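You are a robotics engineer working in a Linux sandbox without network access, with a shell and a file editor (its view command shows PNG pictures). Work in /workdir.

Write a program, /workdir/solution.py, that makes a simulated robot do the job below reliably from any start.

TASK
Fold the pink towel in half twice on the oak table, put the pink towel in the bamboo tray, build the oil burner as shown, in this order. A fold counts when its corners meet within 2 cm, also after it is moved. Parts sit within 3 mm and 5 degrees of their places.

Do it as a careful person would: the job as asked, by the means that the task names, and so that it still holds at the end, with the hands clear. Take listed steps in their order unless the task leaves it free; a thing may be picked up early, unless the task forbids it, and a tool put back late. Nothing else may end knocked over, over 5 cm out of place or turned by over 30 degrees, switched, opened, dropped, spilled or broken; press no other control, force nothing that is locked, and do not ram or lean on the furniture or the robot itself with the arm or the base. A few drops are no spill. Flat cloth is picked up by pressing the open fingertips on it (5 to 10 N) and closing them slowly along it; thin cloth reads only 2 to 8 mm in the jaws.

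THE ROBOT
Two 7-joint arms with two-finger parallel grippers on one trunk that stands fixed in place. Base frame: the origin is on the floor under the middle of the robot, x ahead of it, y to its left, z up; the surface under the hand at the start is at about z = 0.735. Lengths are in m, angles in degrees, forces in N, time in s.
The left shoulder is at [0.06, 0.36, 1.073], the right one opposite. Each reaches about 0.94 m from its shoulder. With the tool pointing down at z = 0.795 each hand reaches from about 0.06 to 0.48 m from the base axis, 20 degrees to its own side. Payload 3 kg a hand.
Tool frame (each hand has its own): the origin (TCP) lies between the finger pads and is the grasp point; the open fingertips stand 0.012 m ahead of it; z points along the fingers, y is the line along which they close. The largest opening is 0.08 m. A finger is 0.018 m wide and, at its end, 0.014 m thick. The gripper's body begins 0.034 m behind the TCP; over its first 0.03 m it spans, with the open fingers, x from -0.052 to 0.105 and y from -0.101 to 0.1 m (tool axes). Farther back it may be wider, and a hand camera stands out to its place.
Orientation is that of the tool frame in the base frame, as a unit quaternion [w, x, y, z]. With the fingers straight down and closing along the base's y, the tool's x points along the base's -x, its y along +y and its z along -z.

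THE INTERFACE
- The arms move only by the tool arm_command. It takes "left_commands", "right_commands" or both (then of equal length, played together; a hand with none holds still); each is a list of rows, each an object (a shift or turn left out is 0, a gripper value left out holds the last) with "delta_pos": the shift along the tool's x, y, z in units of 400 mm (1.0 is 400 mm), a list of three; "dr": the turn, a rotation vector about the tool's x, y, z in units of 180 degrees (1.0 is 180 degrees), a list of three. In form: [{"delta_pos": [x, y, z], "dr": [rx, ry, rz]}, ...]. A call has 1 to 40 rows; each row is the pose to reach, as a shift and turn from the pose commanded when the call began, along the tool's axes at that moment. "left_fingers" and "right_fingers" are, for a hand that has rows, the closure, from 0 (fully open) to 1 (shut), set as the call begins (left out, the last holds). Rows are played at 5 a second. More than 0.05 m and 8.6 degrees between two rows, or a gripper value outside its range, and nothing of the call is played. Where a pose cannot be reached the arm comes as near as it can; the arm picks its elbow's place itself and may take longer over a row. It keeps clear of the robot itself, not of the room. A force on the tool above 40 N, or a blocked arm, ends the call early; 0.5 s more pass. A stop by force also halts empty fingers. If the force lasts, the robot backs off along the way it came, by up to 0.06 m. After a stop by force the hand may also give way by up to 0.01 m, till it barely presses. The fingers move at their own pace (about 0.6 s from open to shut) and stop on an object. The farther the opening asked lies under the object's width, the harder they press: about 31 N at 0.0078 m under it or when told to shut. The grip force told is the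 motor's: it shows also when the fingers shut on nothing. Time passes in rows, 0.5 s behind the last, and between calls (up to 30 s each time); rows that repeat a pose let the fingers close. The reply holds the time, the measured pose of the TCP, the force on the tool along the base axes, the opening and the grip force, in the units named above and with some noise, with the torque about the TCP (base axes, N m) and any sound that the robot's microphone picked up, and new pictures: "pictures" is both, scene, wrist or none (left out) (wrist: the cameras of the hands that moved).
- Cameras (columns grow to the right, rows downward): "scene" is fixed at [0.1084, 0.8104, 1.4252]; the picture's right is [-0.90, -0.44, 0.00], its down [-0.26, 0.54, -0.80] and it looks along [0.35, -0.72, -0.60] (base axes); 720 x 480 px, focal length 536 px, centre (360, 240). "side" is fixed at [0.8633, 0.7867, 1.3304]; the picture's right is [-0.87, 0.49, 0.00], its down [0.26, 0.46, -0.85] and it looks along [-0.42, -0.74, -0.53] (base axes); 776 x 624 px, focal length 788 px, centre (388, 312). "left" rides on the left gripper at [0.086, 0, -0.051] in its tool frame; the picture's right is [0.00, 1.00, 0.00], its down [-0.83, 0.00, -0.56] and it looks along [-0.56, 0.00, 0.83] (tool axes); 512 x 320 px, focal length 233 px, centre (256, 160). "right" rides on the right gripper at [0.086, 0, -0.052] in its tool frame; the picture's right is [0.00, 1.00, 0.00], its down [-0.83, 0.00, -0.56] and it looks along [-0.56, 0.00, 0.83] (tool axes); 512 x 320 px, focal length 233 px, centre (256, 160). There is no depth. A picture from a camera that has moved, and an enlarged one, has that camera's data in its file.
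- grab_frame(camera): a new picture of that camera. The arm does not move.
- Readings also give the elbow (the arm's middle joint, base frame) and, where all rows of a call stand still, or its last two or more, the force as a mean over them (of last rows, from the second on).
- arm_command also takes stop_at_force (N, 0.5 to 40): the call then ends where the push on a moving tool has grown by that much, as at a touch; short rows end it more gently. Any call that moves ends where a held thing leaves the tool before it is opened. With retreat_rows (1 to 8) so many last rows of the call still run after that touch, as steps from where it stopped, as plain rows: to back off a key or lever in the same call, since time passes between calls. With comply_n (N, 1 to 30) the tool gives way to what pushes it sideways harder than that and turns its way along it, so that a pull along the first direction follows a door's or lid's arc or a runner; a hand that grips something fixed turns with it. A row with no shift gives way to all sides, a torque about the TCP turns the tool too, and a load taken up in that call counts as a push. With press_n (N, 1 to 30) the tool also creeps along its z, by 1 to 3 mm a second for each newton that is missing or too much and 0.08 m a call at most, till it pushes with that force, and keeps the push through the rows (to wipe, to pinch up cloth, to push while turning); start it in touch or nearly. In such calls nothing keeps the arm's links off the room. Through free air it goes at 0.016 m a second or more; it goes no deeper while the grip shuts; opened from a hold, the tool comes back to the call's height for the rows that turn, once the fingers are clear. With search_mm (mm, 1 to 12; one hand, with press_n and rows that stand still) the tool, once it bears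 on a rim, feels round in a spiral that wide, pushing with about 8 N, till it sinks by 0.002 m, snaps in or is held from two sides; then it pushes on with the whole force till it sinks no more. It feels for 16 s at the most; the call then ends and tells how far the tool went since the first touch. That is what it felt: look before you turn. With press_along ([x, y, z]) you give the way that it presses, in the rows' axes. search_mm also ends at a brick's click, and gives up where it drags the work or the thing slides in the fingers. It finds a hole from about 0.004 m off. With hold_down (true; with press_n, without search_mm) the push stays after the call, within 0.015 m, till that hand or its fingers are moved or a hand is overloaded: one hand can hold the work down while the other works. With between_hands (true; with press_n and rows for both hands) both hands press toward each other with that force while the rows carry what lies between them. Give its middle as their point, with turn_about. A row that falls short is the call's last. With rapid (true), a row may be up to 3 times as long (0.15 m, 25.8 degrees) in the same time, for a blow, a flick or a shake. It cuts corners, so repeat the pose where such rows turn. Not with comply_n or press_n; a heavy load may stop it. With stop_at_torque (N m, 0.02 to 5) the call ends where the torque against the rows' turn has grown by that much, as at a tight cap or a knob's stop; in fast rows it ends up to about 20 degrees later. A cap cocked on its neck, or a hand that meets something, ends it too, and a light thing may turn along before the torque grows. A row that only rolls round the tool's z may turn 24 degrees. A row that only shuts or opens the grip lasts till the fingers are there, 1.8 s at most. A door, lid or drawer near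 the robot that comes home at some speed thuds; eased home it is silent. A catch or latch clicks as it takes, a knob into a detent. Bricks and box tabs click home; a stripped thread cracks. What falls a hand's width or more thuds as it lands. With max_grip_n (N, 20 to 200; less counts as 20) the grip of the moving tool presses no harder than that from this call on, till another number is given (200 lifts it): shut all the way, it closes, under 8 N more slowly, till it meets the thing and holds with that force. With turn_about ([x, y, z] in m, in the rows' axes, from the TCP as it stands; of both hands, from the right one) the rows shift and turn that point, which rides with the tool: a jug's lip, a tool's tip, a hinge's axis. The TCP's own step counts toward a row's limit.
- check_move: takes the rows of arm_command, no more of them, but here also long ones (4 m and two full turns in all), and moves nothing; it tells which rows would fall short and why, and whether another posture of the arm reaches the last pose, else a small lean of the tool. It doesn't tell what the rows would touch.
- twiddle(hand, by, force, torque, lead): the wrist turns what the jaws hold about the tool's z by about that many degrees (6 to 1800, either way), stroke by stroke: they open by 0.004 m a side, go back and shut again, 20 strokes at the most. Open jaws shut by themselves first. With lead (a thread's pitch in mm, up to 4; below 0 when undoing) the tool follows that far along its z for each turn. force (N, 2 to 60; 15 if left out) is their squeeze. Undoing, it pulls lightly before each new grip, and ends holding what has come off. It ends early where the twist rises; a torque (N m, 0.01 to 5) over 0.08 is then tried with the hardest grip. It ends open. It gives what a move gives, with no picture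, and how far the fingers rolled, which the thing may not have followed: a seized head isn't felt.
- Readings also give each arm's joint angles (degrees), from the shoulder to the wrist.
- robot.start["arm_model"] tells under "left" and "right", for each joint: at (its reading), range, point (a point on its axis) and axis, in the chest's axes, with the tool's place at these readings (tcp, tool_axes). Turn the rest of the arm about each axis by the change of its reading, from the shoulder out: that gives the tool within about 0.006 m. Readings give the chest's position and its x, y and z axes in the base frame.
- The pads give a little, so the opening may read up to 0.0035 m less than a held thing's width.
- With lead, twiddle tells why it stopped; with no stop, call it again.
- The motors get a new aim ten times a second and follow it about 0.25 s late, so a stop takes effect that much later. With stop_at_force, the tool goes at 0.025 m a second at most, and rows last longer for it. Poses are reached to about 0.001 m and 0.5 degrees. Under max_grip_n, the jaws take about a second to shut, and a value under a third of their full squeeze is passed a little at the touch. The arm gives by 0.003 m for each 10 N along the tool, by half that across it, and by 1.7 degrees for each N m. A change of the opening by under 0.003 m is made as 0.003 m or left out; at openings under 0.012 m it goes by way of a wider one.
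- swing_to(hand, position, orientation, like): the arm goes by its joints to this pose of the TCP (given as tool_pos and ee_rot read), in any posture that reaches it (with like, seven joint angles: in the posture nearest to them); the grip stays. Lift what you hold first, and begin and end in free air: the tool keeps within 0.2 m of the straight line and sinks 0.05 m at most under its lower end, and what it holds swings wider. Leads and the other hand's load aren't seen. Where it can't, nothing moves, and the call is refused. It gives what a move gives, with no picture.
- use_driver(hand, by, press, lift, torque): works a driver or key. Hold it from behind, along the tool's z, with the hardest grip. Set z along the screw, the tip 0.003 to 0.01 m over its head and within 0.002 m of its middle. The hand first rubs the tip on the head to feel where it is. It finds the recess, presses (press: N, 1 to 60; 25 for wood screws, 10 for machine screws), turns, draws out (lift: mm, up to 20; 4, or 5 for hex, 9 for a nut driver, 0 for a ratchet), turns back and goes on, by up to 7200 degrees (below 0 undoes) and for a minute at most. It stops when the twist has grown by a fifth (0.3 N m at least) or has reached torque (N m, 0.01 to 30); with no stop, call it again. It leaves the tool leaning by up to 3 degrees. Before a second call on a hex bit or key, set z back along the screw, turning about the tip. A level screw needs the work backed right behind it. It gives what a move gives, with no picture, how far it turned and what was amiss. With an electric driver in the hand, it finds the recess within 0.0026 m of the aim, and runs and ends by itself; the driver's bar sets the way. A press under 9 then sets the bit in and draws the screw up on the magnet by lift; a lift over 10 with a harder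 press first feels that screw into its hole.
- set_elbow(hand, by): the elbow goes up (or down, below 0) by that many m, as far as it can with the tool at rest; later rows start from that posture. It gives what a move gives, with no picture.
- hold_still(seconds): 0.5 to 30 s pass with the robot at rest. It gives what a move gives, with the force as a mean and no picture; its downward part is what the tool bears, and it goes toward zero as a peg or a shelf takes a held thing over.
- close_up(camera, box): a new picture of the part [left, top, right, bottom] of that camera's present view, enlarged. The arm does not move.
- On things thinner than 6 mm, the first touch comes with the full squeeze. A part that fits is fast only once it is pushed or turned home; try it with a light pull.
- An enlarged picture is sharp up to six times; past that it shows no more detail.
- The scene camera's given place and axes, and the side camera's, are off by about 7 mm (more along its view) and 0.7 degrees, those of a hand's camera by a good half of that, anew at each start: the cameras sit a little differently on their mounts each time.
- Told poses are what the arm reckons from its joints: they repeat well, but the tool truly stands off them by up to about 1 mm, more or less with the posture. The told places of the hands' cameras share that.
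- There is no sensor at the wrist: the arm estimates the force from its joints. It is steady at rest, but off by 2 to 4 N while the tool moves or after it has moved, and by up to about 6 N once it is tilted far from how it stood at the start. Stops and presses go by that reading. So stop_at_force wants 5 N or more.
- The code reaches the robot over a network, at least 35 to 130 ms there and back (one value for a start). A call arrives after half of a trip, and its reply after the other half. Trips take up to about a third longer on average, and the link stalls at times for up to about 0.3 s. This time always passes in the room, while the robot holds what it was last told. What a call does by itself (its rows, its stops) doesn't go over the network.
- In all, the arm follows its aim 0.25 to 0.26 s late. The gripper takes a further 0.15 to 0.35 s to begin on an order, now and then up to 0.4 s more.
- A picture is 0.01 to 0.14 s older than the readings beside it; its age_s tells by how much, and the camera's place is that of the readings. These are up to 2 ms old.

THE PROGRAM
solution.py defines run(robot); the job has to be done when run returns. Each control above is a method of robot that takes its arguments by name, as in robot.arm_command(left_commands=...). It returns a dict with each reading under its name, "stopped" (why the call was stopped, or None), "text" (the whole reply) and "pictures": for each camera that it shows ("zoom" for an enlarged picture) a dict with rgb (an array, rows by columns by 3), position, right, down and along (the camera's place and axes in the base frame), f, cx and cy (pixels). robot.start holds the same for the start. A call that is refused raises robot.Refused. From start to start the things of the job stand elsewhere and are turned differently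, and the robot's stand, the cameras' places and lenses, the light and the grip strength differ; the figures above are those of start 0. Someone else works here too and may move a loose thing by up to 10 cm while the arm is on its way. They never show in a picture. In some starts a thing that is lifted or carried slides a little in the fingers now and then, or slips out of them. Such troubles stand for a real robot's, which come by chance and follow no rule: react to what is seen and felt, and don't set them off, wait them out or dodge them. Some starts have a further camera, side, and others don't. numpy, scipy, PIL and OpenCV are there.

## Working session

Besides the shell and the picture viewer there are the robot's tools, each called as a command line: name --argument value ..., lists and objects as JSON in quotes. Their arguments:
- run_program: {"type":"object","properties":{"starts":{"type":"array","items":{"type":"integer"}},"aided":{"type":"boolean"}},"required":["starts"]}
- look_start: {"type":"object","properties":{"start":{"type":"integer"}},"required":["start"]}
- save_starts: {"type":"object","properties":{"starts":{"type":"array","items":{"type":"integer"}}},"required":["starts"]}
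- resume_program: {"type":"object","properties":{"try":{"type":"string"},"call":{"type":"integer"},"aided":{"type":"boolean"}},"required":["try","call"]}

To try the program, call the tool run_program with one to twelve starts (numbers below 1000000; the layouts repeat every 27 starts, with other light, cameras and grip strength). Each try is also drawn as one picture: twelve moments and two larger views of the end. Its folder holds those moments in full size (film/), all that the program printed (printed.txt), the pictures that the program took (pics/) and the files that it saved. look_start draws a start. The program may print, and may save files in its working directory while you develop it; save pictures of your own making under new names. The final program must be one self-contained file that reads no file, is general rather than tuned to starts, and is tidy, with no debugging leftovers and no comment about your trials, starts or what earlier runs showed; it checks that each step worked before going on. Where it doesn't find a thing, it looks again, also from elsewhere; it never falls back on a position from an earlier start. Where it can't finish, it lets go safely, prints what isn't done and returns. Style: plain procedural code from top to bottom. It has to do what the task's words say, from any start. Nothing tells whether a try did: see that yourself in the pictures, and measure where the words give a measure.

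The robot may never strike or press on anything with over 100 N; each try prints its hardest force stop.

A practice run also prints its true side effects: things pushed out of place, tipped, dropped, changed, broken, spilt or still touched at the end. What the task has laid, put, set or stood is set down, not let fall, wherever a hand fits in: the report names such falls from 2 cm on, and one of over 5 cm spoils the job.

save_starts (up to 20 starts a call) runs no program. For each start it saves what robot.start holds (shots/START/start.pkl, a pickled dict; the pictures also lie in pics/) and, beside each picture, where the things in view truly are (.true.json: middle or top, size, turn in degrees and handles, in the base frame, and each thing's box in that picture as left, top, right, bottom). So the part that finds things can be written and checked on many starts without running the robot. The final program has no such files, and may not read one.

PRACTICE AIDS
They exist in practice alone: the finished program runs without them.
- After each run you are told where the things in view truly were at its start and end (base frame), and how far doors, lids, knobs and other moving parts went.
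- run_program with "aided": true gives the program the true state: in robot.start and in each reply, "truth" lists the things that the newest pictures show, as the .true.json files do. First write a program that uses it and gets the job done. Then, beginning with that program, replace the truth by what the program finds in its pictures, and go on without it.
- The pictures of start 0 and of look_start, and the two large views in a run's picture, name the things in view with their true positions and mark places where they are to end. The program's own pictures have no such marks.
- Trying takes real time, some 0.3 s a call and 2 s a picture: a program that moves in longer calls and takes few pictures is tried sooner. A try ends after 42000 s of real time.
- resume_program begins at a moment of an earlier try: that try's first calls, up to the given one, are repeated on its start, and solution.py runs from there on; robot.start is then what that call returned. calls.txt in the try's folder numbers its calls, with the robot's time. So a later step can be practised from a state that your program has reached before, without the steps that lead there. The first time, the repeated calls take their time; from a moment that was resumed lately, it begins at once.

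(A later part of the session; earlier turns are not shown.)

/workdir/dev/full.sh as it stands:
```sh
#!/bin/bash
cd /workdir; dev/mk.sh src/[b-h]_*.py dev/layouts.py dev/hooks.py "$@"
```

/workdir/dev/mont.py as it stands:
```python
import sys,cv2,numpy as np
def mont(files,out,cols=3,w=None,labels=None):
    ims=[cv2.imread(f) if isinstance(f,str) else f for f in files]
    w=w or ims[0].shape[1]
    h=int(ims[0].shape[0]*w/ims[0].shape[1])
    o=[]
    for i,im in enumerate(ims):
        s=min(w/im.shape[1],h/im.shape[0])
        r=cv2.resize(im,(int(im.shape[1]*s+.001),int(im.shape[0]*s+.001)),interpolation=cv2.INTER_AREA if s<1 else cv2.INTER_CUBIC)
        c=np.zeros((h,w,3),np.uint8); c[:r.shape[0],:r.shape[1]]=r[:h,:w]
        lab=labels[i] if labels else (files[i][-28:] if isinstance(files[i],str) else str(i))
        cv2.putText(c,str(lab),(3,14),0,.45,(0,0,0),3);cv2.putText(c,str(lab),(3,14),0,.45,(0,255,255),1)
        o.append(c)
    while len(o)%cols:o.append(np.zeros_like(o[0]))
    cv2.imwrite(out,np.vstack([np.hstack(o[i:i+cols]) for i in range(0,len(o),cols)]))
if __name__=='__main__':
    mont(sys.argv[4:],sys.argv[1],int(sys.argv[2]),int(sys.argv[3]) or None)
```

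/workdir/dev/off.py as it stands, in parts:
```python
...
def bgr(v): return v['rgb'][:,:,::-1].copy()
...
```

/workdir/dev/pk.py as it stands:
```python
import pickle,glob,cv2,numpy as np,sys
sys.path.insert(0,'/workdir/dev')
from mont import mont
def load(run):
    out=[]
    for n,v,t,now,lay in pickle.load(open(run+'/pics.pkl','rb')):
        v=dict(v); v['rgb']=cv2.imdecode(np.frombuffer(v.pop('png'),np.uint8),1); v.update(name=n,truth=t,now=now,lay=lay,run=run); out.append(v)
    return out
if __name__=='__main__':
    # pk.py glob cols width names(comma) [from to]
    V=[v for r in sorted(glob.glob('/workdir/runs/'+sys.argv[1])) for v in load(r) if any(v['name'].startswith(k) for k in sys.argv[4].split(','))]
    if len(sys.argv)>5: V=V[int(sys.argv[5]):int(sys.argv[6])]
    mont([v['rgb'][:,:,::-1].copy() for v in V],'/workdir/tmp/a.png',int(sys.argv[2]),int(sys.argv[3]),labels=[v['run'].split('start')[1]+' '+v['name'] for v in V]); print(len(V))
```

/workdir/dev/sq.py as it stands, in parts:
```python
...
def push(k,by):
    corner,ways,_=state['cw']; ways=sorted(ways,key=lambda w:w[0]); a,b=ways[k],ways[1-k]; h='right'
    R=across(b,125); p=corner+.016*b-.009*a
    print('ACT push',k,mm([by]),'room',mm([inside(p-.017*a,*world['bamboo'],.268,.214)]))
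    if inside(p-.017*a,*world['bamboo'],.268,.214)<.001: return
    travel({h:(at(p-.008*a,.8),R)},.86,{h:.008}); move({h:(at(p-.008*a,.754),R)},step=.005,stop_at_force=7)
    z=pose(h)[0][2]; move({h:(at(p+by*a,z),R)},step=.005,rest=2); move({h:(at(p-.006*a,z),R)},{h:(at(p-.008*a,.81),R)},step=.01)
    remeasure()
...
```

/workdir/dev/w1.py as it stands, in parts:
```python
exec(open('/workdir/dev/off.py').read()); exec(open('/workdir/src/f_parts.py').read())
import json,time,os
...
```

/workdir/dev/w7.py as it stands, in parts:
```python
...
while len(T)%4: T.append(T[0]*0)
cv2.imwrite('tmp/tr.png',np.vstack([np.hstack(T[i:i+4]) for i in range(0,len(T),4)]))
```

run_program --starts '[212,213,215,216,221,222,223,224,226,228,231,232]' --aided true

```text
start 212: the program ran to its end; ended at 432 s after 239 calls; force stops 1, the hardest at 40 N; side effects: none; picture: runs/090_start212/film.png
truly, at the start (base frame, m): pink towel middle [0.637, -0.158, 0.754], its own corners [[0.641, -0.088, 0.738], [0.514, -0.176, 0.738], [0.719, -0.267, 0.738], [0.728, -0.052, 0.739]], 34% lying open; oak table top [0.685, -0.09, 0.735], turned -90.0 degrees; bamboo tray top [0.545, -0.435, 0.74], turned -90.0 degrees; burner base middle [0.613, 0.245, 0.746], turned -90.0 degrees; unlit tealight middle [0.679, 0.423, 0.743], turned -164.0 degrees; burner chimney middle [0.512, 0.271, 0.773], turned -139.0 degrees; oil dish middle [0.424, 0.43, 0.745], turned 97.0 degrees; geranium oil bottle middle [0.5, 0.006, 0.765], turned -63.0 degrees; geranium oil bottle middle [0.566, 0.066, 0.765], turned -29.0 degrees; burner parts tray middle [0.535, 0.255, 0.739], turned -90.0 degrees; bamboo tray middle [0.545, -0.435, 0.745], turned -90.0 degrees; oil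 burner leaflet middle [0.886, -0.03, 0.868], turned -82.0 degrees
truly, at the end (base frame, m): pink towel middle [0.56, -0.422, 0.752], its own corners [[0.636, -0.501, 0.768], [0.639, -0.5, 0.743], [0.647, -0.504, 0.751], [0.649, -0.504, 0.757]], 26% lying open; oak table top [0.685, -0.09, 0.735], turned -90.0 degrees; bamboo tray top [0.545, -0.435, 0.74], turned -90.0 degrees; burner base middle [0.613, 0.245, 0.746], turned -90.0 degrees; unlit tealight middle [0.679, 0.423, 0.743], turned -164.0 degrees; burner chimney middle [0.462, 0.261, 0.773], turned -135.0 degrees; oil dish middle [0.424, 0.43, 0.745], turned 97.0 degrees; geranium oil bottle middle [0.45, 0.332, 0.769], turned -65.0 degrees; geranium oil bottle middle [0.711, 0.272, 0.765], turned -29.0 degrees; till cash key middle [0.259, 0.637, 1.074], slid to -0.0 (shut 0.0, open 0.002); bamboo tray middle [0.545, -0.435, 0.745], turned -90.0 degrees; face scrub tube middle [0.614, -0.862, 1.125], turned -179.0 degrees; burner parts tray middle [0.535, 0.255, 0.739], turned -90.0 degrees; day cream jar middle [0.399, -0.872, 1.077], turned -179.0 degrees; face scrub tube middle [0.697, -0.86, 1.125], turned -179.0 degrees
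truly, parts that move: till cash key slides from 0 (shut) to 2 (open) mm: -0 at the start, -0 to -0 on the way, -0 at the end

start 213: the program ran to its end; ended at 479 s after 236 calls; force stops 0; side effects: none; picture: runs/090_start213/film.png
truly, at the start (base frame, m): pink towel middle [0.572, -0.109, 0.755], its own corners [[0.552, -0.04, 0.738], [0.464, -0.167, 0.738], [0.681, -0.201, 0.757], [0.612, 0.022, 0.738]], 32% lying open; oak table top [0.585, -0.09, 0.735], turned -90.0 degrees; bamboo tray top [0.445, -0.435, 0.74], turned -90.0 degrees; burner base middle [0.513, 0.245, 0.746], turned -90.0 degrees; unlit tealight middle [0.421, 0.331, 0.747], turned -151.0 degrees; burner chimney middle [0.265, 0.31, 0.769], turned 115.0 degrees; oil dish middle [0.368, 0.424, 0.745], turned 72.0 degrees; geranium oil bottle middle [0.267, 0.239, 0.765], turned -2.0 degrees; geranium oil bottle middle [0.568, 0.113, 0.765], turned 105.0 degrees; burner parts tray middle [0.435, 0.255, 0.739], turned -90.0 degrees; oil burner leaflet middle [0.751, -0.039, 0.868], turned -83.0 degrees; bamboo tray middle [0.445, -0.435, 0.745], turned -90.0 degrees
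truly, at the end (base frame, m): pink towel middle [0.463, -0.425, 0.754], its own corners [[0.544, -0.504, 0.76], [0.542, -0.502, 0.743], [0.546, -0.507, 0.748], [0.558, -0.501, 0.746]], 25% lying open; oak table top [0.585, -0.09, 0.735], turned -90.0 degrees; bamboo tray top [0.438, -0.437, 0.74], turned -91.0 degrees; burner base middle [0.513, 0.245, 0.746], turned -90.0 degrees; unlit tealight middle [0.421, 0.331, 0.747], turned -151.0 degrees; burner chimney middle [0.265, 0.31, 0.769], turned 115.0 degrees; oil dish middle [0.368, 0.424, 0.745], turned 72.0 degrees; geranium oil bottle middle [0.467, 0.41, 0.765], turned 8.0 degrees; geranium oil bottle middle [0.608, 0.27, 0.765], turned 85.0 degrees; bamboo tray middle [0.438, -0.437, 0.745], turned -91.0 degrees; till cash key middle [0.159, 0.637, 1.074], slid to -0.0 (shut 0.0, open 0.002); burner parts tray middle [0.435, 0.255, 0.739], turned -90.0 degrees
truly, parts that move: till cash key slides from 0 (shut) to 2 (open) mm: -0 at the start, -0 to -0 on the way, -0 at the end; tan lotion pump slides from 0 (shut) to 13 (open) mm: -0 at the start, -0 to -0 on the way, -0 at the end

start 215: the program ran to its end; ended at 438 s after 216 calls; force stops 0; side effects: none; picture: runs/090_start215/film.png
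truly, at the start (base frame, m): pink towel middle [0.666, -0.044, 0.754], its own corners [[0.618, 0.014, 0.738], [0.585, -0.14, 0.738], [0.792, -0.077, 0.765], [0.642, 0.087, 0.738]], 33% lying open; oak table top [0.735, -0.04, 0.735], turned -90.0 degrees; bamboo tray top [0.595, -0.385, 0.74], turned -90.0 degrees; burner base middle [0.754, 0.241, 0.746], turned -100.0 degrees; unlit tealight middle [0.452, 0.311, 0.743], turned 170.0 degrees; burner chimney middle [0.667, 0.322, 0.773], turned -100.0 degrees; oil dish middle [0.597, 0.142, 0.746], turned -5.0 degrees; geranium oil bottle middle [0.565, 0.512, 0.765], turned 85.0 degrees; geranium oil bottle middle [0.587, 0.317, 0.769], turned -54.0 degrees; burner parts tray middle [0.679, 0.264, 0.739], turned -100.0 degrees; till cash key middle [0.309, 0.687, 1.074], slid to -0.0 (shut 0.0, open 0.002)
truly, at the end (base frame, m): pink towel middle [0.608, -0.377, 0.752], its own corners [[0.683, -0.46, 0.764], [0.683, -0.463, 0.743], [0.693, -0.46, 0.748], [0.697, -0.465, 0.753]], 26% lying open; oak table top [0.735, -0.04, 0.735], turned -90.0 degrees; bamboo tray top [0.595, -0.385, 0.74], turned -90.0 degrees; burner base middle [0.754, 0.241, 0.746], turned -100.0 degrees; unlit tealight middle [0.452, 0.311, 0.743], turned 170.0 degrees; burner chimney middle [0.667, 0.322, 0.773], turned -100.0 degrees; oil dish middle [0.596, 0.223, 0.749], turned 145.0 degrees; geranium oil bottle middle [0.565, 0.512, 0.765], turned 85.0 degrees; geranium oil bottle middle [0.587, 0.317, 0.769], turned -54.0 degrees; till cash key middle [0.309, 0.687, 1.074], slid to -0.0 (shut 0.0, open 0.002); day cream jar middle [0.449, -0.823, 1.077], turned -179.0 degrees; bamboo tray middle [0.595, -0.385, 0.745],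 turned -90.0 degrees; day cream jar middle [0.357, -0.825, 1.077], turned -61.0 degrees; face scrub tube middle [0.576, -0.873, 1.125], turned 178.0 degrees; burner parts tray middle [0.679, 0.264, 0.739], turned -100.0 degrees
truly, parts that move: till cash key slides from 0 (shut) to 2 (open) mm: -0 at the start, -0 to -0 on the way, -0 at the end

start 216: the program ran to its end; ended at 465 s after 230 calls; force stops 0; side effects: none; picture: runs/090_start216/film.png
truly, at the start (base frame, m): pink towel middle [0.484, -0.147, 0.753], its own corners [[0.47, -0.075, 0.738], [0.367, -0.191, 0.738], [0.59, -0.236, 0.739], [0.556, -0.022, 0.741]], 35% lying open; oak table top [0.585, -0.09, 0.735], turned -90.0 degrees; bamboo tray top [0.445, -0.435, 0.74], turned -90.0 degrees; burner base middle [0.614, 0.238, 0.746], turned -92.0 degrees; unlit tealight middle [0.39, 0.401, 0.743], turned -6.0 degrees; burner chimney middle [0.358, -0.028, 0.769], turned 52.0 degrees; oil dish middle [0.312, 0.264, 0.745], turned 124.0 degrees; geranium oil bottle middle [0.543, 0.287, 0.769], turned 17.0 degrees; geranium oil bottle middle [0.442, 0.479, 0.765], turned 49.0 degrees; burner parts tray middle [0.536, 0.251, 0.739], turned -92.0 degrees; oil burner leaflet middle [0.792, -0.172, 0.868], turned -92.0 degrees; bamboo tray middle [0.445, -0.435, 0.745], turned -90.0 degrees
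truly, at the end (base frame, m): pink towel middle [0.461, -0.423, 0.751], its own corners [[0.54, -0.504, 0.761], [0.541, -0.499, 0.743], [0.549, -0.502, 0.748], [0.558, -0.503, 0.752]], 27% lying open; oak table top [0.585, -0.09, 0.735], turned -90.0 degrees; bamboo tray top [0.445, -0.435, 0.74], turned -90.0 degrees; burner base middle [0.614, 0.238, 0.746], turned -92.0 degrees; unlit tealight middle [0.39, 0.401, 0.743], turned -6.0 degrees; burner chimney middle [0.448, 0.274, 0.773], turned 52.0 degrees; oil dish middle [0.312, 0.264, 0.745], turned 124.0 degrees; geranium oil bottle middle [0.543, 0.287, 0.769], turned 17.0 degrees; geranium oil bottle middle [0.442, 0.479, 0.765], turned 49.0 degrees; bamboo tray middle [0.445, -0.435, 0.745], turned -90.0 degrees; face scrub tube middle [0.597, -0.86, 1.125], turned -179.0 degrees; burner parts tray middle [0.536, 0.251, 0.739], turned -92.0 degrees; face scrub tube middle [0.676, -0.86, 1.125], turned 179.0 degrees
truly, parts that move: foot soak pump slides from 0 (shut) to 13 (open) mm: -0 at the start, -0 to -0 on the way, -0 at the end

start 221: the program ran to its end; ended at 431 s after 214 calls; force stops 2, the hardest at 58 N; side effects: none; picture: runs/090_start221/film.png
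truly, at the start (base frame, m): pink towel middle [0.576, -0.082, 0.755], its own corners [[0.574, -0.012, 0.738], [0.458, -0.119, 0.738], [0.675, -0.184, 0.74], [0.64, 0.034, 0.738]], 32% lying open; oak table top [0.685, -0.09, 0.735], turned -90.0 degrees; bamboo tray top [0.545, -0.435, 0.74], turned -90.0 degrees; burner base middle [0.663, 0.135, 0.746], turned -102.0 degrees; unlit tealight middle [0.378, 0.168, 0.743], turned -67.0 degrees; burner chimney middle [0.425, 0.45, 0.769], turned -5.0 degrees; oil dish middle [0.643, 0.396, 0.745], turned 69.0 degrees; geranium oil bottle middle [0.588, 0.144, 0.769], turned 2.0 degrees; geranium oil bottle middle [0.46, 0.333, 0.765], turned -103.0 degrees; bamboo tray middle [0.545, -0.435, 0.745], turned -90.0 degrees; burner parts tray middle [0.589, 0.16, 0.739], turned -102.0 degrees
truly, at the end (base frame, m): pink towel middle [0.555, -0.421, 0.753], its own corners [[0.635, -0.503, 0.751], [0.634, -0.501, 0.746], [0.624, -0.508, 0.743], [0.637, -0.514, 0.754]], 26% lying open; oak table top [0.685, -0.09, 0.735], turned -90.0 degrees; bamboo tray top [0.545, -0.435, 0.74], turned -90.0 degrees; burner base middle [0.663, 0.135, 0.746], turned -102.0 degrees; unlit tealight middle [0.378, 0.168, 0.743], turned -67.0 degrees; burner chimney middle [0.425, 0.45, 0.769], turned -5.0 degrees; oil dish middle [0.643, 0.396, 0.745], turned 69.0 degrees; geranium oil bottle middle [0.651, 0.309, 0.748], turned 0.0 degrees; geranium oil bottle middle [0.46, 0.333, 0.765], turned -103.0 degrees; bamboo tray middle [0.545, -0.435, 0.745], turned -90.0 degrees; face scrub tube middle [0.614, -0.862, 1.125], turned -179.0 degrees; day cream jar middle [0.399, -0.873, 1.077], turned -179.0 degrees; face scrub tube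 middle [0.697, -0.86, 1.125], turned -179.0 degrees

start 222: the program ran to its end; ended at 448 s after 239 calls; force stops 2, the hardest at 55 N; side effects: none; picture: runs/090_start222/film.png
truly, at the start (base frame, m): pink towel middle [0.595, -0.125, 0.754], its own corners [[0.572, -0.054, 0.738], [0.486, -0.184, 0.738], [0.714, -0.206, 0.738], [0.634, 0.004, 0.738]], 33% lying open; oak table top [0.685, -0.09, 0.735], turned -90.0 degrees; bamboo tray top [0.545, -0.435, 0.74], turned -90.0 degrees; burner base middle [0.668, 0.208, 0.746], turned -69.0 degrees; unlit tealight middle [0.445, 0.474, 0.743], turned -9.0 degrees; burner chimney middle [0.56, 0.435, 0.769], turned 165.0 degrees; oil dish middle [0.372, 0.291, 0.745], turned -23.0 degrees; geranium oil bottle middle [0.581, 0.1, 0.769], turned 156.0 degrees; geranium oil bottle middle [0.388, 0.116, 0.765], turned 4.0 degrees; burner parts tray middle [0.592, 0.189, 0.739], turned -69.0 degrees; oil burner leaflet middle [0.893, -0.097, 0.868], turned -97.0 degrees; bamboo tray middle [0.545, -0.435, 0.745], turned -90.0 degrees
truly, at the end (base frame, m): pink towel middle [0.559, -0.422, 0.752], its own corners [[0.623, -0.509, 0.761], [0.628, -0.514, 0.743], [0.635, -0.51, 0.75], [0.641, -0.51, 0.755]], 26% lying open; oak table top [0.685, -0.09, 0.735], turned -90.0 degrees; bamboo tray top [0.545, -0.435, 0.74], turned -90.0 degrees; burner base middle [0.668, 0.208, 0.746], turned -69.0 degrees; unlit tealight middle [0.445, 0.474, 0.743], turned -9.0 degrees; burner chimney middle [0.56, 0.435, 0.769], turned 165.0 degrees; oil dish middle [0.372, 0.291, 0.745], turned -23.0 degrees; geranium oil bottle middle [0.566, 0.332, 0.765], turned 156.0 degrees;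 geranium oil bottle middle [0.465, 0.292, 0.765], turned 4.0 degrees; till cash key middle [0.259, 0.637, 1.074], slid to -0.0 (shut 0.0, open 0.002); bamboo tray middle [0.545, -0.435, 0.745], turned -90.0 degrees
truly, parts that move: till cash key slides from 0 (shut) to 2 (open) mm: -0 at the start, -0 to -0 on the way, -0 at the end

start 223: the program ran to its end; ended at 617 s after 309 calls; force stops 2, the hardest at 47 N; side effects: none; picture: runs/090_start223/film.png
truly, at the start (base frame, m): pink towel middle [0.561, -0.03, 0.755], its own corners [[0.569, 0.04, 0.738], [0.432, -0.037, 0.738], [0.628, -0.151, 0.741], [0.672, 0.077, 0.739]], 34% lying open; oak table top [0.585, 0.01, 0.735], turned -90.0 degrees; bamboo tray top [0.445, -0.335, 0.74], turned -90.0 degrees; burner base middle [0.513, 0.345, 0.746], turned -90.0 degrees; unlit tealight middle [0.448, 0.543, 0.743], turned -36.0 degrees; burner chimney middle [0.33, 0.068, 0.769], turned -31.0 degrees; oil dish middle [0.329, 0.402, 0.749], turned -25.0 degrees; geranium oil bottle middle [0.341, 0.538, 0.765], turned -137.0 degrees; geranium oil bottle middle [0.261, 0.362, 0.765], turned -3.0 degrees; burner parts tray middle [0.435, 0.355, 0.739], turned -90.0 degrees; oil burner leaflet middle [0.778, 0.142, 0.868], turned -87.0 degrees
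truly, at the end (base frame, m): pink towel middle [0.472, -0.322, 0.751], its own corners [[0.534, -0.419, 0.752], [0.545, -0.403, 0.743], [0.555, -0.402, 0.748], [0.555, -0.417, 0.75]], 28% lying open; oak table top [0.585, 0.01, 0.735], turned -90.0 degrees; bamboo tray top [0.454, -0.332, 0.74], turned -89.0 degrees; burner base middle [0.513, 0.345, 0.746], turned -90.0 degrees; unlit tealight middle [0.448, 0.543, 0.743], turned -36.0 degrees; burner chimney middle [0.624, 0.39, 0.769], turned -31.0 degrees; oil dish middle [0.329, 0.402, 0.749], turned -25.0 degrees; geranium oil bottle middle [0.341, 0.538, 0.765], turned -137.0 degrees; geranium oil bottle middle [0.261, 0.362, 0.765], turned -3.0 degrees; burner parts tray middle [0.435, 0.355, 0.739], turned -90.0 degrees; bamboo tray middle [0.454, -0.332, 0.745], turned -89.0 degrees
truly, parts that move: foot soak pump slides from 0 (shut) to 13 (open) mm: -0 at the start, -0 to -0 on the way, -0 at the end

start 224: the program ran to its end; ended at 545 s after 270 calls; force stops 3, the hardest at 43 N; side effects: none; picture: runs/090_start224/film.png
truly, at the start (base frame, m): pink towel middle [0.531, -0.011, 0.754], its own corners [[0.498, 0.057, 0.738], [0.431, -0.084, 0.738], [0.66, -0.074, 0.739], [0.541, 0.123, 0.738]], 33% lying open; oak table top [0.635, -0.04, 0.735], turned -90.0 degrees; bamboo tray top [0.495, -0.385, 0.74], turned -90.0 degrees; burner base middle [0.563, 0.295, 0.746], turned -90.0 degrees; unlit tealight middle [0.483, 0.228, 0.747], turned -147.0 degrees; burner chimney middle [0.391, 0.335, 0.773], turned -169.0 degrees; oil dish middle [0.396, 0.109, 0.745], turned 22.0 degrees; geranium oil bottle middle [0.681, 0.257, 0.765], turned 138.0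 degrees; geranium oil bottle middle [0.33, 0.258, 0.765], turned 41.0 degrees; burner parts tray middle [0.485, 0.305, 0.739], turned -90.0 degrees; bamboo tray middle [0.495, -0.385, 0.745], turned -90.0 degrees; oil burner leaflet middle [0.848, -0.075, 0.868], turned -93.0 degrees
truly, at the end (base frame, m): pink towel middle [0.507, -0.369, 0.752], its own corners [[0.581, -0.45, 0.764], [0.586, -0.451, 0.743], [0.59, -0.446, 0.748], [0.589, -0.451, 0.755]], 26% lying open; oak table top [0.635, -0.04, 0.735], turned -90.0 degrees; bamboo tray top [0.495, -0.385, 0.74], turned -90.0 degrees; burner base middle [0.563, 0.295, 0.746], turned -90.0 degrees; unlit tealight middle [0.483, 0.228, 0.747], turned -147.0 degrees; burner chimney middle [0.391, 0.335, 0.773], turned -169.0 degrees; oil dish middle [0.396, 0.245, 0.749], turned 22.0 degrees; geranium oil bottle middle [0.677, 0.324, 0.765], turned 138.0 degrees; geranium oil bottle middle [0.395, 0.445, 0.765], turned 11.0 degrees; bamboo tray middle [0.495, -0.385, 0.745], turned -90.0 degrees; burner parts tray middle [0.485, 0.305, 0.739], turned -90.0 degrees
truly, parts that move: foot soak pump slides from 0 (shut) to 13 (open) mm: -0 at the start, -0 to -0 on the way, -0 at the end

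start 226: the program ran to its end; ended at 428 s after 208 calls; force stops 3, the hardest at 45 N; side effects: none; picture: runs/090_start226/film.png
truly, at the start (base frame, m): pink towel middle [0.553, -0.009, 0.754], its own corners [[0.543, 0.056, 0.738], [0.433, -0.047, 0.738], [0.654, -0.102, 0.739], [0.618, 0.11, 0.739]], 34% lying open; oak table top [0.685, 0.01, 0.735], turned -90.0 degrees; bamboo tray top [0.545, -0.335, 0.74], turned -90.0 degrees; burner base middle [0.582, 0.377, 0.746], turned -124.0 degrees; unlit tealight middle [0.657, 0.183, 0.743], turned -113.0 degrees; burner chimney middle [0.494, 0.53, 0.769], turned -52.0 degrees; oil dish middle [0.514, 0.128, 0.745], turned 178.0 degrees; geranium oil bottle middle [0.359, 0.279, 0.765], turned 31.0 degrees; geranium oil bottle middle [0.428, 0.43, 0.769], turned 120.0 degrees; burner parts tray middle [0.535, 0.355, 0.739], turned -90.0 degrees; oil burner leaflet middle [0.833, 0.064, 0.868], turned -97.0 degrees; bamboo tray middle [0.545, -0.335, 0.745], turned -90.0 degrees
truly, at the end (base frame, m): pink towel middle [0.553, -0.326, 0.752], its own corners [[0.644, -0.399, 0.751], [0.643, -0.405, 0.745], [0.632, -0.406, 0.743], [0.633, -0.408, 0.763]], 26% lying open; oak table top [0.685, 0.01, 0.735], turned -90.0 degrees; bamboo tray top [0.545, -0.335, 0.74], turned -90.0 degrees; burner base middle [0.582, 0.377, 0.746], turned -124.0 degrees; unlit tealight middle [0.704, 0.272, 0.743], turned -93.0 degrees; burner chimney middle [0.494, 0.53, 0.769], turned -52.0 degrees; oil dish middle [0.745, 0.351, 0.745], turned -152.0 degrees; geranium oil bottle middle [0.605, 0.531, 0.765], turned 31.0 degrees; geranium oil bottle middle [0.428, 0.43, 0.769],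 turned 120.0 degrees; day cream jar middle [0.399, -0.773, 1.077], turned -179.0 degrees; face scrub tube middle [0.697, -0.76, 1.125], turned -179.0 degrees; face scrub tube middle [0.526, -0.823, 1.125], turned 178.0 degrees; burner parts tray middle [0.535, 0.355, 0.739], turned -90.0 degrees; day cream jar middle [0.307, -0.775, 1.077], turned -61.0 degrees; bamboo tray middle [0.545, -0.335, 0.745], turned -90.0 degrees; face scrub tube middle [0.775, -0.761, 1.125], turned 179.0 degrees

start 228: the program ran to its end; ended at 529 s after 270 calls; force stops 4, the hardest at 41 N; side effects: none; picture: runs/090_start228/film.png
truly, at the start (base frame, m): pink towel middle [0.645, -0.095, 0.754], its own corners [[0.635, -0.026, 0.738], [0.527, -0.135, 0.738], [0.746, -0.19, 0.74], [0.712, 0.035, 0.74]], 35% lying open; oak table top [0.735, -0.04, 0.735], turned -90.0 degrees; bamboo tray top [0.595, -0.385, 0.74], turned -90.0 degrees; burner base middle [0.69, 0.205, 0.746], turned -97.0 degrees; unlit tealight middle [0.692, 0.462, 0.743], turned 35.0 degrees; burner chimney middle [0.598, 0.282, 0.773], turned -97.0 degrees; oil dish middle [0.483, 0.424, 0.745], turned -68.0 degrees; geranium oil bottle middle [0.424, 0.231, 0.765], turned 85.0 degrees; geranium oil bottle middle [0.608, 0.22, 0.769], turned -83.0 degrees; burner parts tray middle [0.613, 0.225, 0.739], turned -97.0 degrees; bamboo tray middle [0.595, -0.385, 0.745], turned -90.0 degrees; oil burner leaflet middle [0.884, -0.159, 0.868], turned -93.0 degrees
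truly, at the end (base frame, m): pink towel middle [0.608, -0.376, 0.752], its own corners [[0.679, -0.456, 0.76], [0.689, -0.458, 0.743], [0.703, -0.456, 0.751], [0.7, -0.456, 0.756]], 26% lying open; oak table top [0.735, -0.04, 0.735], turned -90.0 degrees; bamboo tray top [0.595, -0.385, 0.74], turned -90.0 degrees; burner base middle [0.69, 0.205, 0.746], turned -97.0 degrees; unlit tealight middle [0.692, 0.462, 0.743], turned 35.0 degrees; burner chimney middle [0.636, 0.376, 0.769], turned -98.0 degrees; oil dish middle [0.483, 0.424, 0.745], turned -68.0 degrees; geranium oil bottle middle [0.514, 0.316, 0.769], turned 85.0 degrees; geranium oil bottle middle [0.736, 0.356, 0.765], turned -78.0 degrees; till cash key middle [0.309, 0.687, 1.074], slid to -0.0 (shut 0.0, open 0.002); bamboo tray middle [0.595, -0.385, 0.745], turned -90.0 degrees; burner parts tray middle [0.613, 0.225, 0.739], turned -97.0 degrees
truly, parts that move: till cash key slides from 0 (shut) to 2 (open) mm: -0 at the start, -0 to -0 on the way, -0 at the end

start 231: the program ran to its end; ended at 378 s after 201 calls; force stops 1, the hardest at 48 N; side effects: none; picture: runs/090_start231/film.png
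truly, at the start (base frame, m): pink towel middle [0.628, -0.097, 0.754], its own corners [[0.618, -0.023, 0.738], [0.508, -0.133, 0.738], [0.723, -0.195, 0.739], [0.734, 0.019, 0.739]], 34% lying open; oak table top [0.735, -0.04, 0.735], turned -90.0 degrees; bamboo tray top [0.595, -0.385, 0.74], turned -90.0 degrees; burner base middle [0.719, 0.21, 0.746], turned -115.0 degrees; unlit tealight middle [0.65, 0.242, 0.747], turned -100.0 degrees; burner chimney middle [0.478, 0.502, 0.769], turned 103.0 degrees; oil dish middle [0.51, 0.043, 0.745], turned -36.0 degrees; geranium oil bottle middle [0.438, 0.323, 0.765], turned 140.0 degrees; geranium oil bottle middle [0.672, 0.51, 0.765], turned -151.0 degrees; burner parts tray middle [0.653, 0.252, 0.739], turned -115.0 degrees; bamboo tray middle [0.595, -0.385, 0.745], turned -90.0 degrees
truly, at the end (base frame, m): pink towel middle [0.609, -0.374, 0.754], its own corners [[0.693, -0.452, 0.767], [0.683, -0.453, 0.743], [0.7, -0.452, 0.745], [0.703, -0.447, 0.755]], 25% lying open; oak table top [0.735, -0.04, 0.735], turned -90.0 degrees; bamboo tray top [0.595, -0.385, 0.74], turned -90.0 degrees; burner base middle [0.719, 0.21, 0.746], turned -115.0 degrees; unlit tealight middle [0.65, 0.242, 0.747], turned -100.0 degrees; burner chimney middle [0.478, 0.502, 0.769], turned 103.0 degrees; oil dish middle [0.553, 0.242, 0.749], turned 18.0 degrees; geranium oil bottle middle [0.438, 0.323, 0.765], turned 140.0 degrees; geranium oil bottle middle [0.672, 0.51, 0.765], turned -151.0 degrees; bamboo tray middle [0.595, -0.385, 0.745], turned -90.0 degrees; burner parts tray middle [0.653, 0.252, 0.739], turned -115.0 degrees

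start 232: the program ran to its end; ended at 342 s after 176 calls; force stops 1, the hardest at 40 N; side effects: none; picture: runs/090_start232/film.png
truly, at the start (base frame, m): pink towel middle [0.591, -0.156, 0.753], its own corners [[0.556, -0.091, 0.738], [0.495, -0.235, 0.738], [0.723, -0.213, 0.739], [0.623, -0.021, 0.74]], 33% lying open; oak table top [0.685, -0.09, 0.735], turned -90.0 degrees; bamboo tray top [0.545, -0.435, 0.74], turned -90.0 degrees; burner base middle [0.714, 0.289, 0.746], turned -115.0 degrees; unlit tealight middle [0.564, 0.286, 0.747], turned 138.0 degrees; burner chimney middle [0.442, 0.022, 0.769], turned -174.0 degrees; oil dish middle [0.643, 0.341, 0.749], turned -117.0 degrees; geranium oil bottle middle [0.444, 0.391, 0.765], turned 10.0 degrees; geranium oil bottle middle [0.644, 0.433, 0.769], turned 162.0 degrees; burner parts tray middle [0.648, 0.332, 0.739], turned -115.0 degrees; oil burner leaflet middle [0.89, -0.062, 0.868], turned -94.0 degrees; bamboo tray middle [0.545, -0.435, 0.745], turned -90.0 degrees
truly, at the end (base frame, m): pink towel middle [0.559, -0.426, 0.754], its own corners [[0.636, -0.507, 0.765], [0.635, -0.509, 0.743], [0.645, -0.508, 0.746], [0.652, -0.507, 0.756]], 25% lying open; oak table top [0.685, -0.09, 0.735], turned -90.0 degrees; bamboo tray top [0.545, -0.435, 0.74], turned -90.0 degrees; burner base middle [0.714, 0.289, 0.746], turned -115.0 degrees; unlit tealight middle [0.564, 0.286, 0.747], turned 138.0 degrees; burner chimney middle [0.426, 0.272, 0.769], turned -174.0 degrees; oil dish middle [0.643, 0.341, 0.749], turned -117.0 degrees; geranium oil bottle middle [0.444, 0.391, 0.765], turned 10.0 degrees; geranium oil bottle middle [0.644, 0.433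, 0.769], turned 162.0 degrees; bamboo tray middle [0.545, -0.435, 0.745], turned -90.0 degrees; burner parts tray middle [0.648, 0.332, 0.739], turned -115.0 degrees; face scrub tube middle [0.614, -0.862, 1.125], turned -179.0 degrees; day cream jar middle [0.399, -0.872, 1.077], turned -179.0 degrees; face scrub tube middle [0.697, -0.86, 1.125], turned -179.0 degrees; till five key middle [0.139, 0.683, 1.088], slid to -0.0 (shut 0.0, open 0.002)
truly, parts that move: till five key slides from 0 (shut) to 2 (open) mm: -0 at the start, -0 to -0 on the way, -0 at the end
```

```bash
cd /workdir && for d in runs/090_*; do echo "== ${d#*start} $(grep -h 'variant' $d/log.txt | cut -c14) $(grep -h -o 'STRIP.*' $d/log.txt)"; grep -h "PACKET\|TRAY\|  est\|ACT" $d/log.txt | sed -E 's/@[0-9]+ //; s/spread //; s/\| at.*//; s/true.*//; s/ACT push/>/; s/room //' | tr '\n' ' ' | sed -E 's/ +/ /g'; echo; done; grep -h -B2 "limit at\| N$" runs/090_start22[12368]/joints.txt | grep -B2 "pinch_edge.* N$" | cut -c1-170
```

```text
== 212 B STRIP L -4,-21 R 2,-6
PACKET 7 z20: -0,-4 1,-4 3,2 est 9 TRAY 14 z21: -4,-10 -5,-12 -2,2 est 15 > 0 12 0 > 0 22 0 > 1 12 8 TRAY 13 z25: -4,-8 -4,-10 -1,3 est 15 
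== 213 A STRIP L -4,-12 R -2,-6
ACT d128/162 ACT d0/-22 PACKET 13 z19: -3,-5 5,-12 7,-4 est 12 TRAY 16 z18: -4,-5 1,-13 -3,2 est 18 TRAY 17 z20: -9,-4 1,-17 -3,-4 est 17 > 0 12 0 > 0 22 0 > 1 12 3 TRAY 16 z17: -5,-4 1,-16 -2,-2 est 16 
== 215 B STRIP L -5,-24 R 9,-12
ACT d0/2 ACT d0/-2 PACKET 16 z17: 7,-6 2,-6 12,6 est 12 TRAY 15 z21: 3,-10 -2,-14 3,0 est 15 > 0 12 1 > 0 22 1 > 1 12 -0 
== 216 A STRIP L 3,-17 R 3,-7
ACT d0/-10 ACT d0/-13 PACKET 14 z18: 1,-5 8,-12 1,-4 est 14 TRAY 18 z20: -3,-7 -4,-18 -5,0 est 19 > 0 12 -5 > 0 22 -5 > 1 12 4 TRAY 18 z18: -3,-8 -4,-17 -5,1 est 18 
== 221 B STRIP L -1,-24 R 9,-4
PACKET 14 z26: 8,-11 5,-2 10,-4 est 16 PACKET 9 z20: 5,-8 3,-3 3,-5 est 8 TRAY 13 z13: 6,-10 5,-11 -6,-12 est 4 > 0 12 5 TRAY 12 z12: 7,-9 5,-11 -5,-11 est 6 > 0 22 8 TRAY 14 z11: 7,-10 5,-11 -6,-13 est 4 > 1 12 -0 
== 222 A STRIP L -3,-20 R 3,-10
PACKET 21 z26: 2,-4 5,-2 13,13 est 19 TRAY 20 z17: 5,-11 2,-15 5,5 est 21 > 0 12 3 TRAY 17 z17: 4,-11 3,-13 5,4 est 18 > 0 22 8 TRAY 17 z20: 4,-8 3,-13 4,4 est 17 > 1 12 2 TRAY 18 z18: 4,-7 4,-13 5,5 est 18 
== 223 B STRIP L -2,-17 R 2,-2
STRIP L 1,-9 R 3,-5
ACT d0/-22 ACT d103/135 ACT d0/-14 ACT d0/-7 PACKET 23 z22: 2,-1 5,-7 6,16 est 29 TRAY 26 z20: 3,-7 -2,-13 -1,13 est 28 TRAY 24 z19: 3,-11 -7,-14 -2,9 est 25 TRAY 27 z9: 1,-10 -14,-10 -16,11 est 25 > 0 12 -8 > 0 22 -8 > 1 12 -5 
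== 224 A STRIP L -8,-19 R 4,-10
ACT d0/-3 ACT d0/-7 PACKET 13 z18: 2,-8 1,-9 13,-4 est 15 TRAY 14 z26: 5,-7 -1,-5 0,6 est 14 > 0 12 7 TRAY 9 z25: 7,-3 0,-4 1,4 est 9 > 0 22 10 TRAY 8 z22: 6,-3 0,-4 1,3 est 8 > 1 12 10 TRAY 10 z21: 5,-4 0,-3 1,5 est 11 
== 226 A STRIP L 2,-14 R -15,-4
PACKET 12 z19: -12,-2 -8,-4 -9,0 est 6 TRAY 16 z18: 2,-15 8,-13 -2,-1 est 18 > 0 12 5 TRAY 15 z19: 4,-12 9,-12 -1,-2 est 17 > 0 22 6 TRAY 15 z21: 4,-11 9,-12 -1,-1 est 14 > 1 12 1 TRAY 14 z20: 1,-11 7,-12 -2,-1 est 12 
== 228 A STRIP L -10,-21 R 2,-7
ACT d0/-15 ACT d0/-13 PACKET 21 z18: -0,-4 6,-6 16,9 est 12 TRAY 24 z17: 2,-14 -1,-11 0,10 est 23 > 0 12 0 > 0 22 0 > 1 12 2 TRAY 24 z17: 2,-14 2,-11 2,10 est 25 
== 231 B STRIP L 0,-19 R -3,-8
PACKET 15 z21: -2,-5 11,-10 8,-4 est 14 TRAY 21 z25: 1,-18 7,-20 2,-10 est 18 > 0 12 -1 > 0 22 -1 > 1 12 5 TRAY 21 z24: 1,-17 6,-20 1,-10 est 12 
== 232 B STRIP L -6,-17 R -1,-11
ACT d0/-22 PACKET 10 z20: -0,-9 2,-10 4,-4 est 9 TRAY 17 z22: 1,-10 2,-17 2,-1 
```

```bash
cd /workdir; for r in 065 069 073 077 078 079 081; do d=$(ls -d runs/${r}_*); echo "=== $d $(stat -c %y $d/calls.txt | cut -c12-19)"; cut -c1-150 $d/log.txt | head -14; done; tail -32 runs/081_*/solution.py; cat dev/res.py
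```

```text
=== runs/065_start42 00:00:00
@2 STRIP L 1,-14 R 7,-5
  spot D 65 room 14  r shift 1,1 (0.3) @11 edge gap 6.7 z 755
  top 6,5 ref-BR -3,-5 BR 4,-150
  top 0,-0 ref-BR -3,-5 BR 4,-150
@19 BEFORE 9,-3,13 0,29,49 5,45,62 hand 65,42
@22 PACKET spread 33 : 9,-3 -3,11 -9,25 | at -100,275
  box 213,161 fill 0.93
  top 1,-0 ref-BR -13,-4 BR 4,-150
  r shift 2,-4 (2.1)   [@31 stopped in row 1 (right hand): the force on the tool passed its limit at 40 N]
@31 bite gap 15.4 z 748
@40 TRAY spread 50 : 14,-7 -1,11 -12,36 | at 6,16
  box 215,167 fill 0.89
END t 269.9 calls 40
=== runs/069_start28 00:00:00
@2 STRIP L 2,-8 R 7,5
  spot D 81 room 12  r shift 0,-2 (0.4) @11 edge gap 10.8 z 754
  top 1,4 ref-BR -1,0 BR -11,-156
  top -0,0 ref-BR -1,0 BR -11,-156
@19 BEFORE 8,5,17 74,39,14 29,93,41 hand 82,40
@22 PACKET spread 83 : 6,5 73,40 1,12 | at -36,253
  box 206,157 fill 0.93
  top 5,9 ref-BR -4,4 BR -10,-168
  r shift 3,-9 (0.7)    r [-9, 24, 31, 151, -107, 18, 36] @32 edge gap 8.9 z 762
  lifted 18,33,44 12,2,-1 -25,-34,34 -9,-1,-18
  there -52,-180,52 9,1,0 -18,-47,40 -12,-2,-17
@43 TRAY spread 223 : -206,-75 -131,-46 -218,-47 | at 6,28
  box 228,211 fill 0.73
END t 431.9 calls 43
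=== runs/073_start35 00:00:00
@2 PACKET spread 18 : 9,-2 15,-11 17,-5 | at -81,266
  box 207,159 fill 0.93
  top -3,-2 ref-BR 164,187 BR -19,-154
  r shift 1,2 (0.9) @11 bite gap 8.6 z 747
yaws [51, 33, 15, -4, -22, -40, -58, -75, -76, -73, -63] strain 0 room 18
  way 3,-9,5 2,-19,18 8,-12,22 BR -135,247,-17
   r [22, 29, 1, 127, -1, 24, 31]   way -8,-6,5 -16,-7,18 -8,-11,21 BR -53,272,-17
   r [22, 20, -12, 146, 16, 15, 67]   way -17,-26,-11 -28,-34,-6 -18,-33,-3 BR -22,127,15
   r [3, 28, -11, 130, 13, 23, 40] @22 TRAY spread 44 : -26,17 -34,28 -33,18 | at 27,11
  box 206,189 fill 0.84
END t 396.4 calls 22
=== runs/077_start50 00:00:00
hang 55,42 44,48
  t 615.50 -38,60 -33,62
  t 615.50 -55,60 -58,62
  t 615.50 -61,60 -75,63
  t 615.50 -45,59 -72,63
  t 615.50 -35,60 -54,62
  t 615.50 -39,59 -42,62
  t 615.50 -52,59 -59,62
  t 615.50 -63,60 -77,63
-0.05 1.05 -49,19 -56,21
-0.03 1.033 -35,3 -46,5
-0.01 1.016 -51,-11 -45,4
0.015 0.995 -56,-11 -45,6
0.045 0.965 -58,-3 -44,6
=== runs/078_start50 00:00:00
new 40,-5 40 / 37 3.6,3.6
new 0,0 -4 / -6 3.6,3.6
old 0,0 -15 / -18 3.6,3.6
new 0,5 -7 / -5 3.6,3.6
new 40,0 46 / 37 3.6,3.6
old 40,0 42 TUCK22 / 41 TUCK23 3.6,3.6
new 0,-5 -14 / -13 3.4,3.6
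new 0,0 1 / -1 3.4,3.6
old 0,0 -16 / -16 3.4,3.6
new 40,5 32 / 36 3.4,3.6
new 0,0 -7 / -1 3.4,3.6
old 0,0 -3 TUCK22 / -8 TUCK28 3.4,3.6
new 0,-5 -11 / -13 3.4,3.6
new 40,0 40 / 39 3.4,3.6
=== runs/079_start79 00:00:00
  @91 MISS 1.3 -2,-1,-5
0 466.3
  [@134 stopped in row 8 (right hand): the force on the tool passed its limit at 45 N]
  [@135 stopped in row 1 (right hand): the force on the tool passed its limit at 40 N]
  @265 MISS 1.0 -2,-1,-4
1 767.1
2 1016.4
  [@447 right hand out of reach, approached as far as the arm can: row 1 (row 1: the arm can't take that pose from this posture; short by 0.001 m and 
  [@514 stopped in row 2 (left hand): the held thing left the tool]
  [@558 stopped in row 6 (right hand): the arm was blocked (arm near the robot's body)]
3 1246.8
  [@609 stopped in row 2 (left hand): the held thing left the tool]
4 1503.2
END t 1503.2 calls 703
=== runs/081_start122 00:00:00
survey [0.82 0.93 0.71] layout 14 table 1,0 bamboo 3,-1 leaflet 3,-1
high ['210/0.53', '204/0.40', '209/0.50', '208/0.48', '202/0.35', '214/0.57', '211/0.54', '202/0.34']
 later ['208/0.49', '201/0.30', '211/0.54']
  [0, 0, 512, 320] (320, 512, 3) 233.4 256.0 160.0 ['203/0.42', '199/0.36'] same part 207/0.47
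  [64, 40, 448, 280] (320, 512, 3) 311.2 256.0 160.0 ['221/0.61', '218/0.56'] same part 226/0.67
  [128, 0, 384, 160] (320, 512, 3) 466.8 256.0 320.0 ['211/0.72', '203/0.65'] same part 209/0.71
hover ['214/0.52', '225/0.61', '213/0.50', '216/0.53', '212/0.50', '212/0.50', '210/0.48', '213/0.51']
 later ['211/0.48', '215/0.53', '219/0.56']
  [0, 0, 512, 320] (320, 512, 3) 233.4 256.0 160.0 ['207/0.48', '203/0.41'] same part 209/0.46
  [64, 40, 448, 280] (320, 512, 3) 311.2 256.0 160.0 ['201/0.45', '195/0.35'] same part 215/0.55
  [128, 0, 384, 160] (320, 512, 3) 466.8 256.0 320.0 ['228/0.58', '229/0.68'] same part 232/0.73
END t 31.3 calls 54
_shut=shut_on_cloth
def shut_on_cloth(h,f):
    r=_shut(h,f); note_grip({'bite':'bite','pinch_edge':'edge','gather':'gather'}[__import__('sys')._getframe(1).f_code.co_name],h); return r
CAP=2200
OP2=.05
def experiment(*a): return False
class Cap(Exception): pass
_snap=snap
def snap(h,name=''):
    if state['now']['t']>CAP and name in('spread','tip','base','parts','strip'): raise Cap()
    return _snap(h,name)
_run=run
def run(robot):
    if robot.start.get('truth'): state['lay']={'n':guess_layout(robot.start['truth'])}
    try: _run(robot)
    except Cap: print('NOTE cap')
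    except Exception: print(traceback.format_exc())
    finally: print('END t',state['now']['t'],'calls',state.get('calls')); dump()
def _run(robot):
    state.update(robot=robot, now=robot.start); survey(); park('left')
    def st(p): return f"{p['rgb'].mean():.0f}/{(p['rgb'][...,1]>250).mean():.2f}"
    for tag,p,R in(('high',(0.45,0.0,1.0),down(0,21)),('hover',(0.53,-0.02,0.81),down(30))):
        travel({'right':(np.array(p),R)},0.9,rest=1)
        print(tag,[st(call('grab_frame',camera='right')['pictures']['right']) for _ in range(8)])
        call('hold_still',seconds=5)
        print(' later',[st(call('grab_frame',camera='right')['pictures']['right']) for _ in range(3)])
        for box in([0,0,512,320],[64,40,448,280],[128,0,384,160]):
            o=[]
            for k in range(2):
                z=call('close_up',camera='right',box=box)['pictures']['zoom']; o.append(st(z))
            f=call('grab_frame',camera='right')['pictures']['right']
            print(' ',box,z['rgb'].shape,z['f'],z['cx'],z['cy'],o,'same part',st({'rgb':f['rgb'][box[1]:box[3],box[0]:box[2]]}))
# res.py RUN NAME index extra.py : build solution.py that resumes with the world of that picture
import sys,subprocess; sys.path.insert(0,'/workdir/dev')
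from pk import load
import numpy as np,pickle,glob,os
W={}
for r in sorted(glob.glob('/workdir/runs/'+sys.argv[1])):
    A=load(r); V=[v for v in A if v['name']==sys.argv[2]]
    if not V: continue
    v=V[int(sys.argv[3])]; M={}
    for u in A:
        p,R=u['tool']; al=np.array([-0.5623,0,0.8269]); ri=R.T@u['right']
        M[u['hand']+' mount']=np.r_[R.T@(u['position']-p),np.arcsin(np.cross([0,1,0],ri)@al)]
    S=[u for u in A if u['name']=='strip' and u['now']['t']<=v['now']['t']]
    if S:
        c=np.array([t for t in S[-1]['truth'] if t['name']=='pink towel'][0]['own_corners']); l=np.argsort(c[:,1]); M['roles']=sorted(l[:2],key=lambda k:c[k,2])+sorted(l[2:],key=lambda k:-c[k,2])
    W[round(v['now']['t'],1)]=dict(v['lay'],M=M,joints=None); print(os.path.basename(r),'call',v['lay']['call'],'t',v['now']['t'])
open('/workdir/tmp/res_w.py','w').write('WORLDS=pickle.loads(%r)\n'%pickle.dumps(W)+'''
def _run(robot):
    state.update(robot=robot,now=robot.start,calls=0)
    L=WORLDS[min(WORLDS,key=lambda t:abs(t-robot.start['t']))]; world.update(L['world']); state['lay']={'n':L['n']}; state.update(L['M'])
    robot.start=dict(robot.start,**{'left_joint angles':[7,7,6,108,-1,65,13],'right_joint angles':[7,7,5,110,-1,63,12]})
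    job()
''')
subprocess.run(['/workdir/dev/full.sh','tmp/res_w.py',*sys.argv[4:]])
```

```bash
cd /workdir && cat > dev/w9.py <<'E'
exec(open('/workdir/dev/off.py').read())
T=[]
for n in (222,223,228,216,231,215):
    V=load(f'runs/090_start{n}'); row=[]
    P=[i for i,v in enumerate(V) if v['name']=='packet']; A=[i for i,v in enumerate(V) if v['name']=='before2']
    for i in (P[0],P[0]+1,P[1],P[1]+1):
        v=V[i]; im=bgr(v)
        im=cv2.resize(im[20:260,106:406],(400,320),interpolation=cv2.INTER_CUBIC) if v['name']=='packet' else im[:,56:456].copy()
        cv2.putText(im,f"{n} @{v['lay']['call']}",(3,14),0,.5,(255,0,0)); row.append(im[20:270] if 0 else cv2.resize(im,(325,260)))
    T.append(np.hstack(row))
cv2.imwrite('tmp/tr.png',np.vstack(T))
E
python3 dev/w9.py; grep -h -B3 -A1 " N$" runs/090_*/joints.txt | grep pinch_edge | cut -c1-170 | head -40
```

```text
(no output)
```

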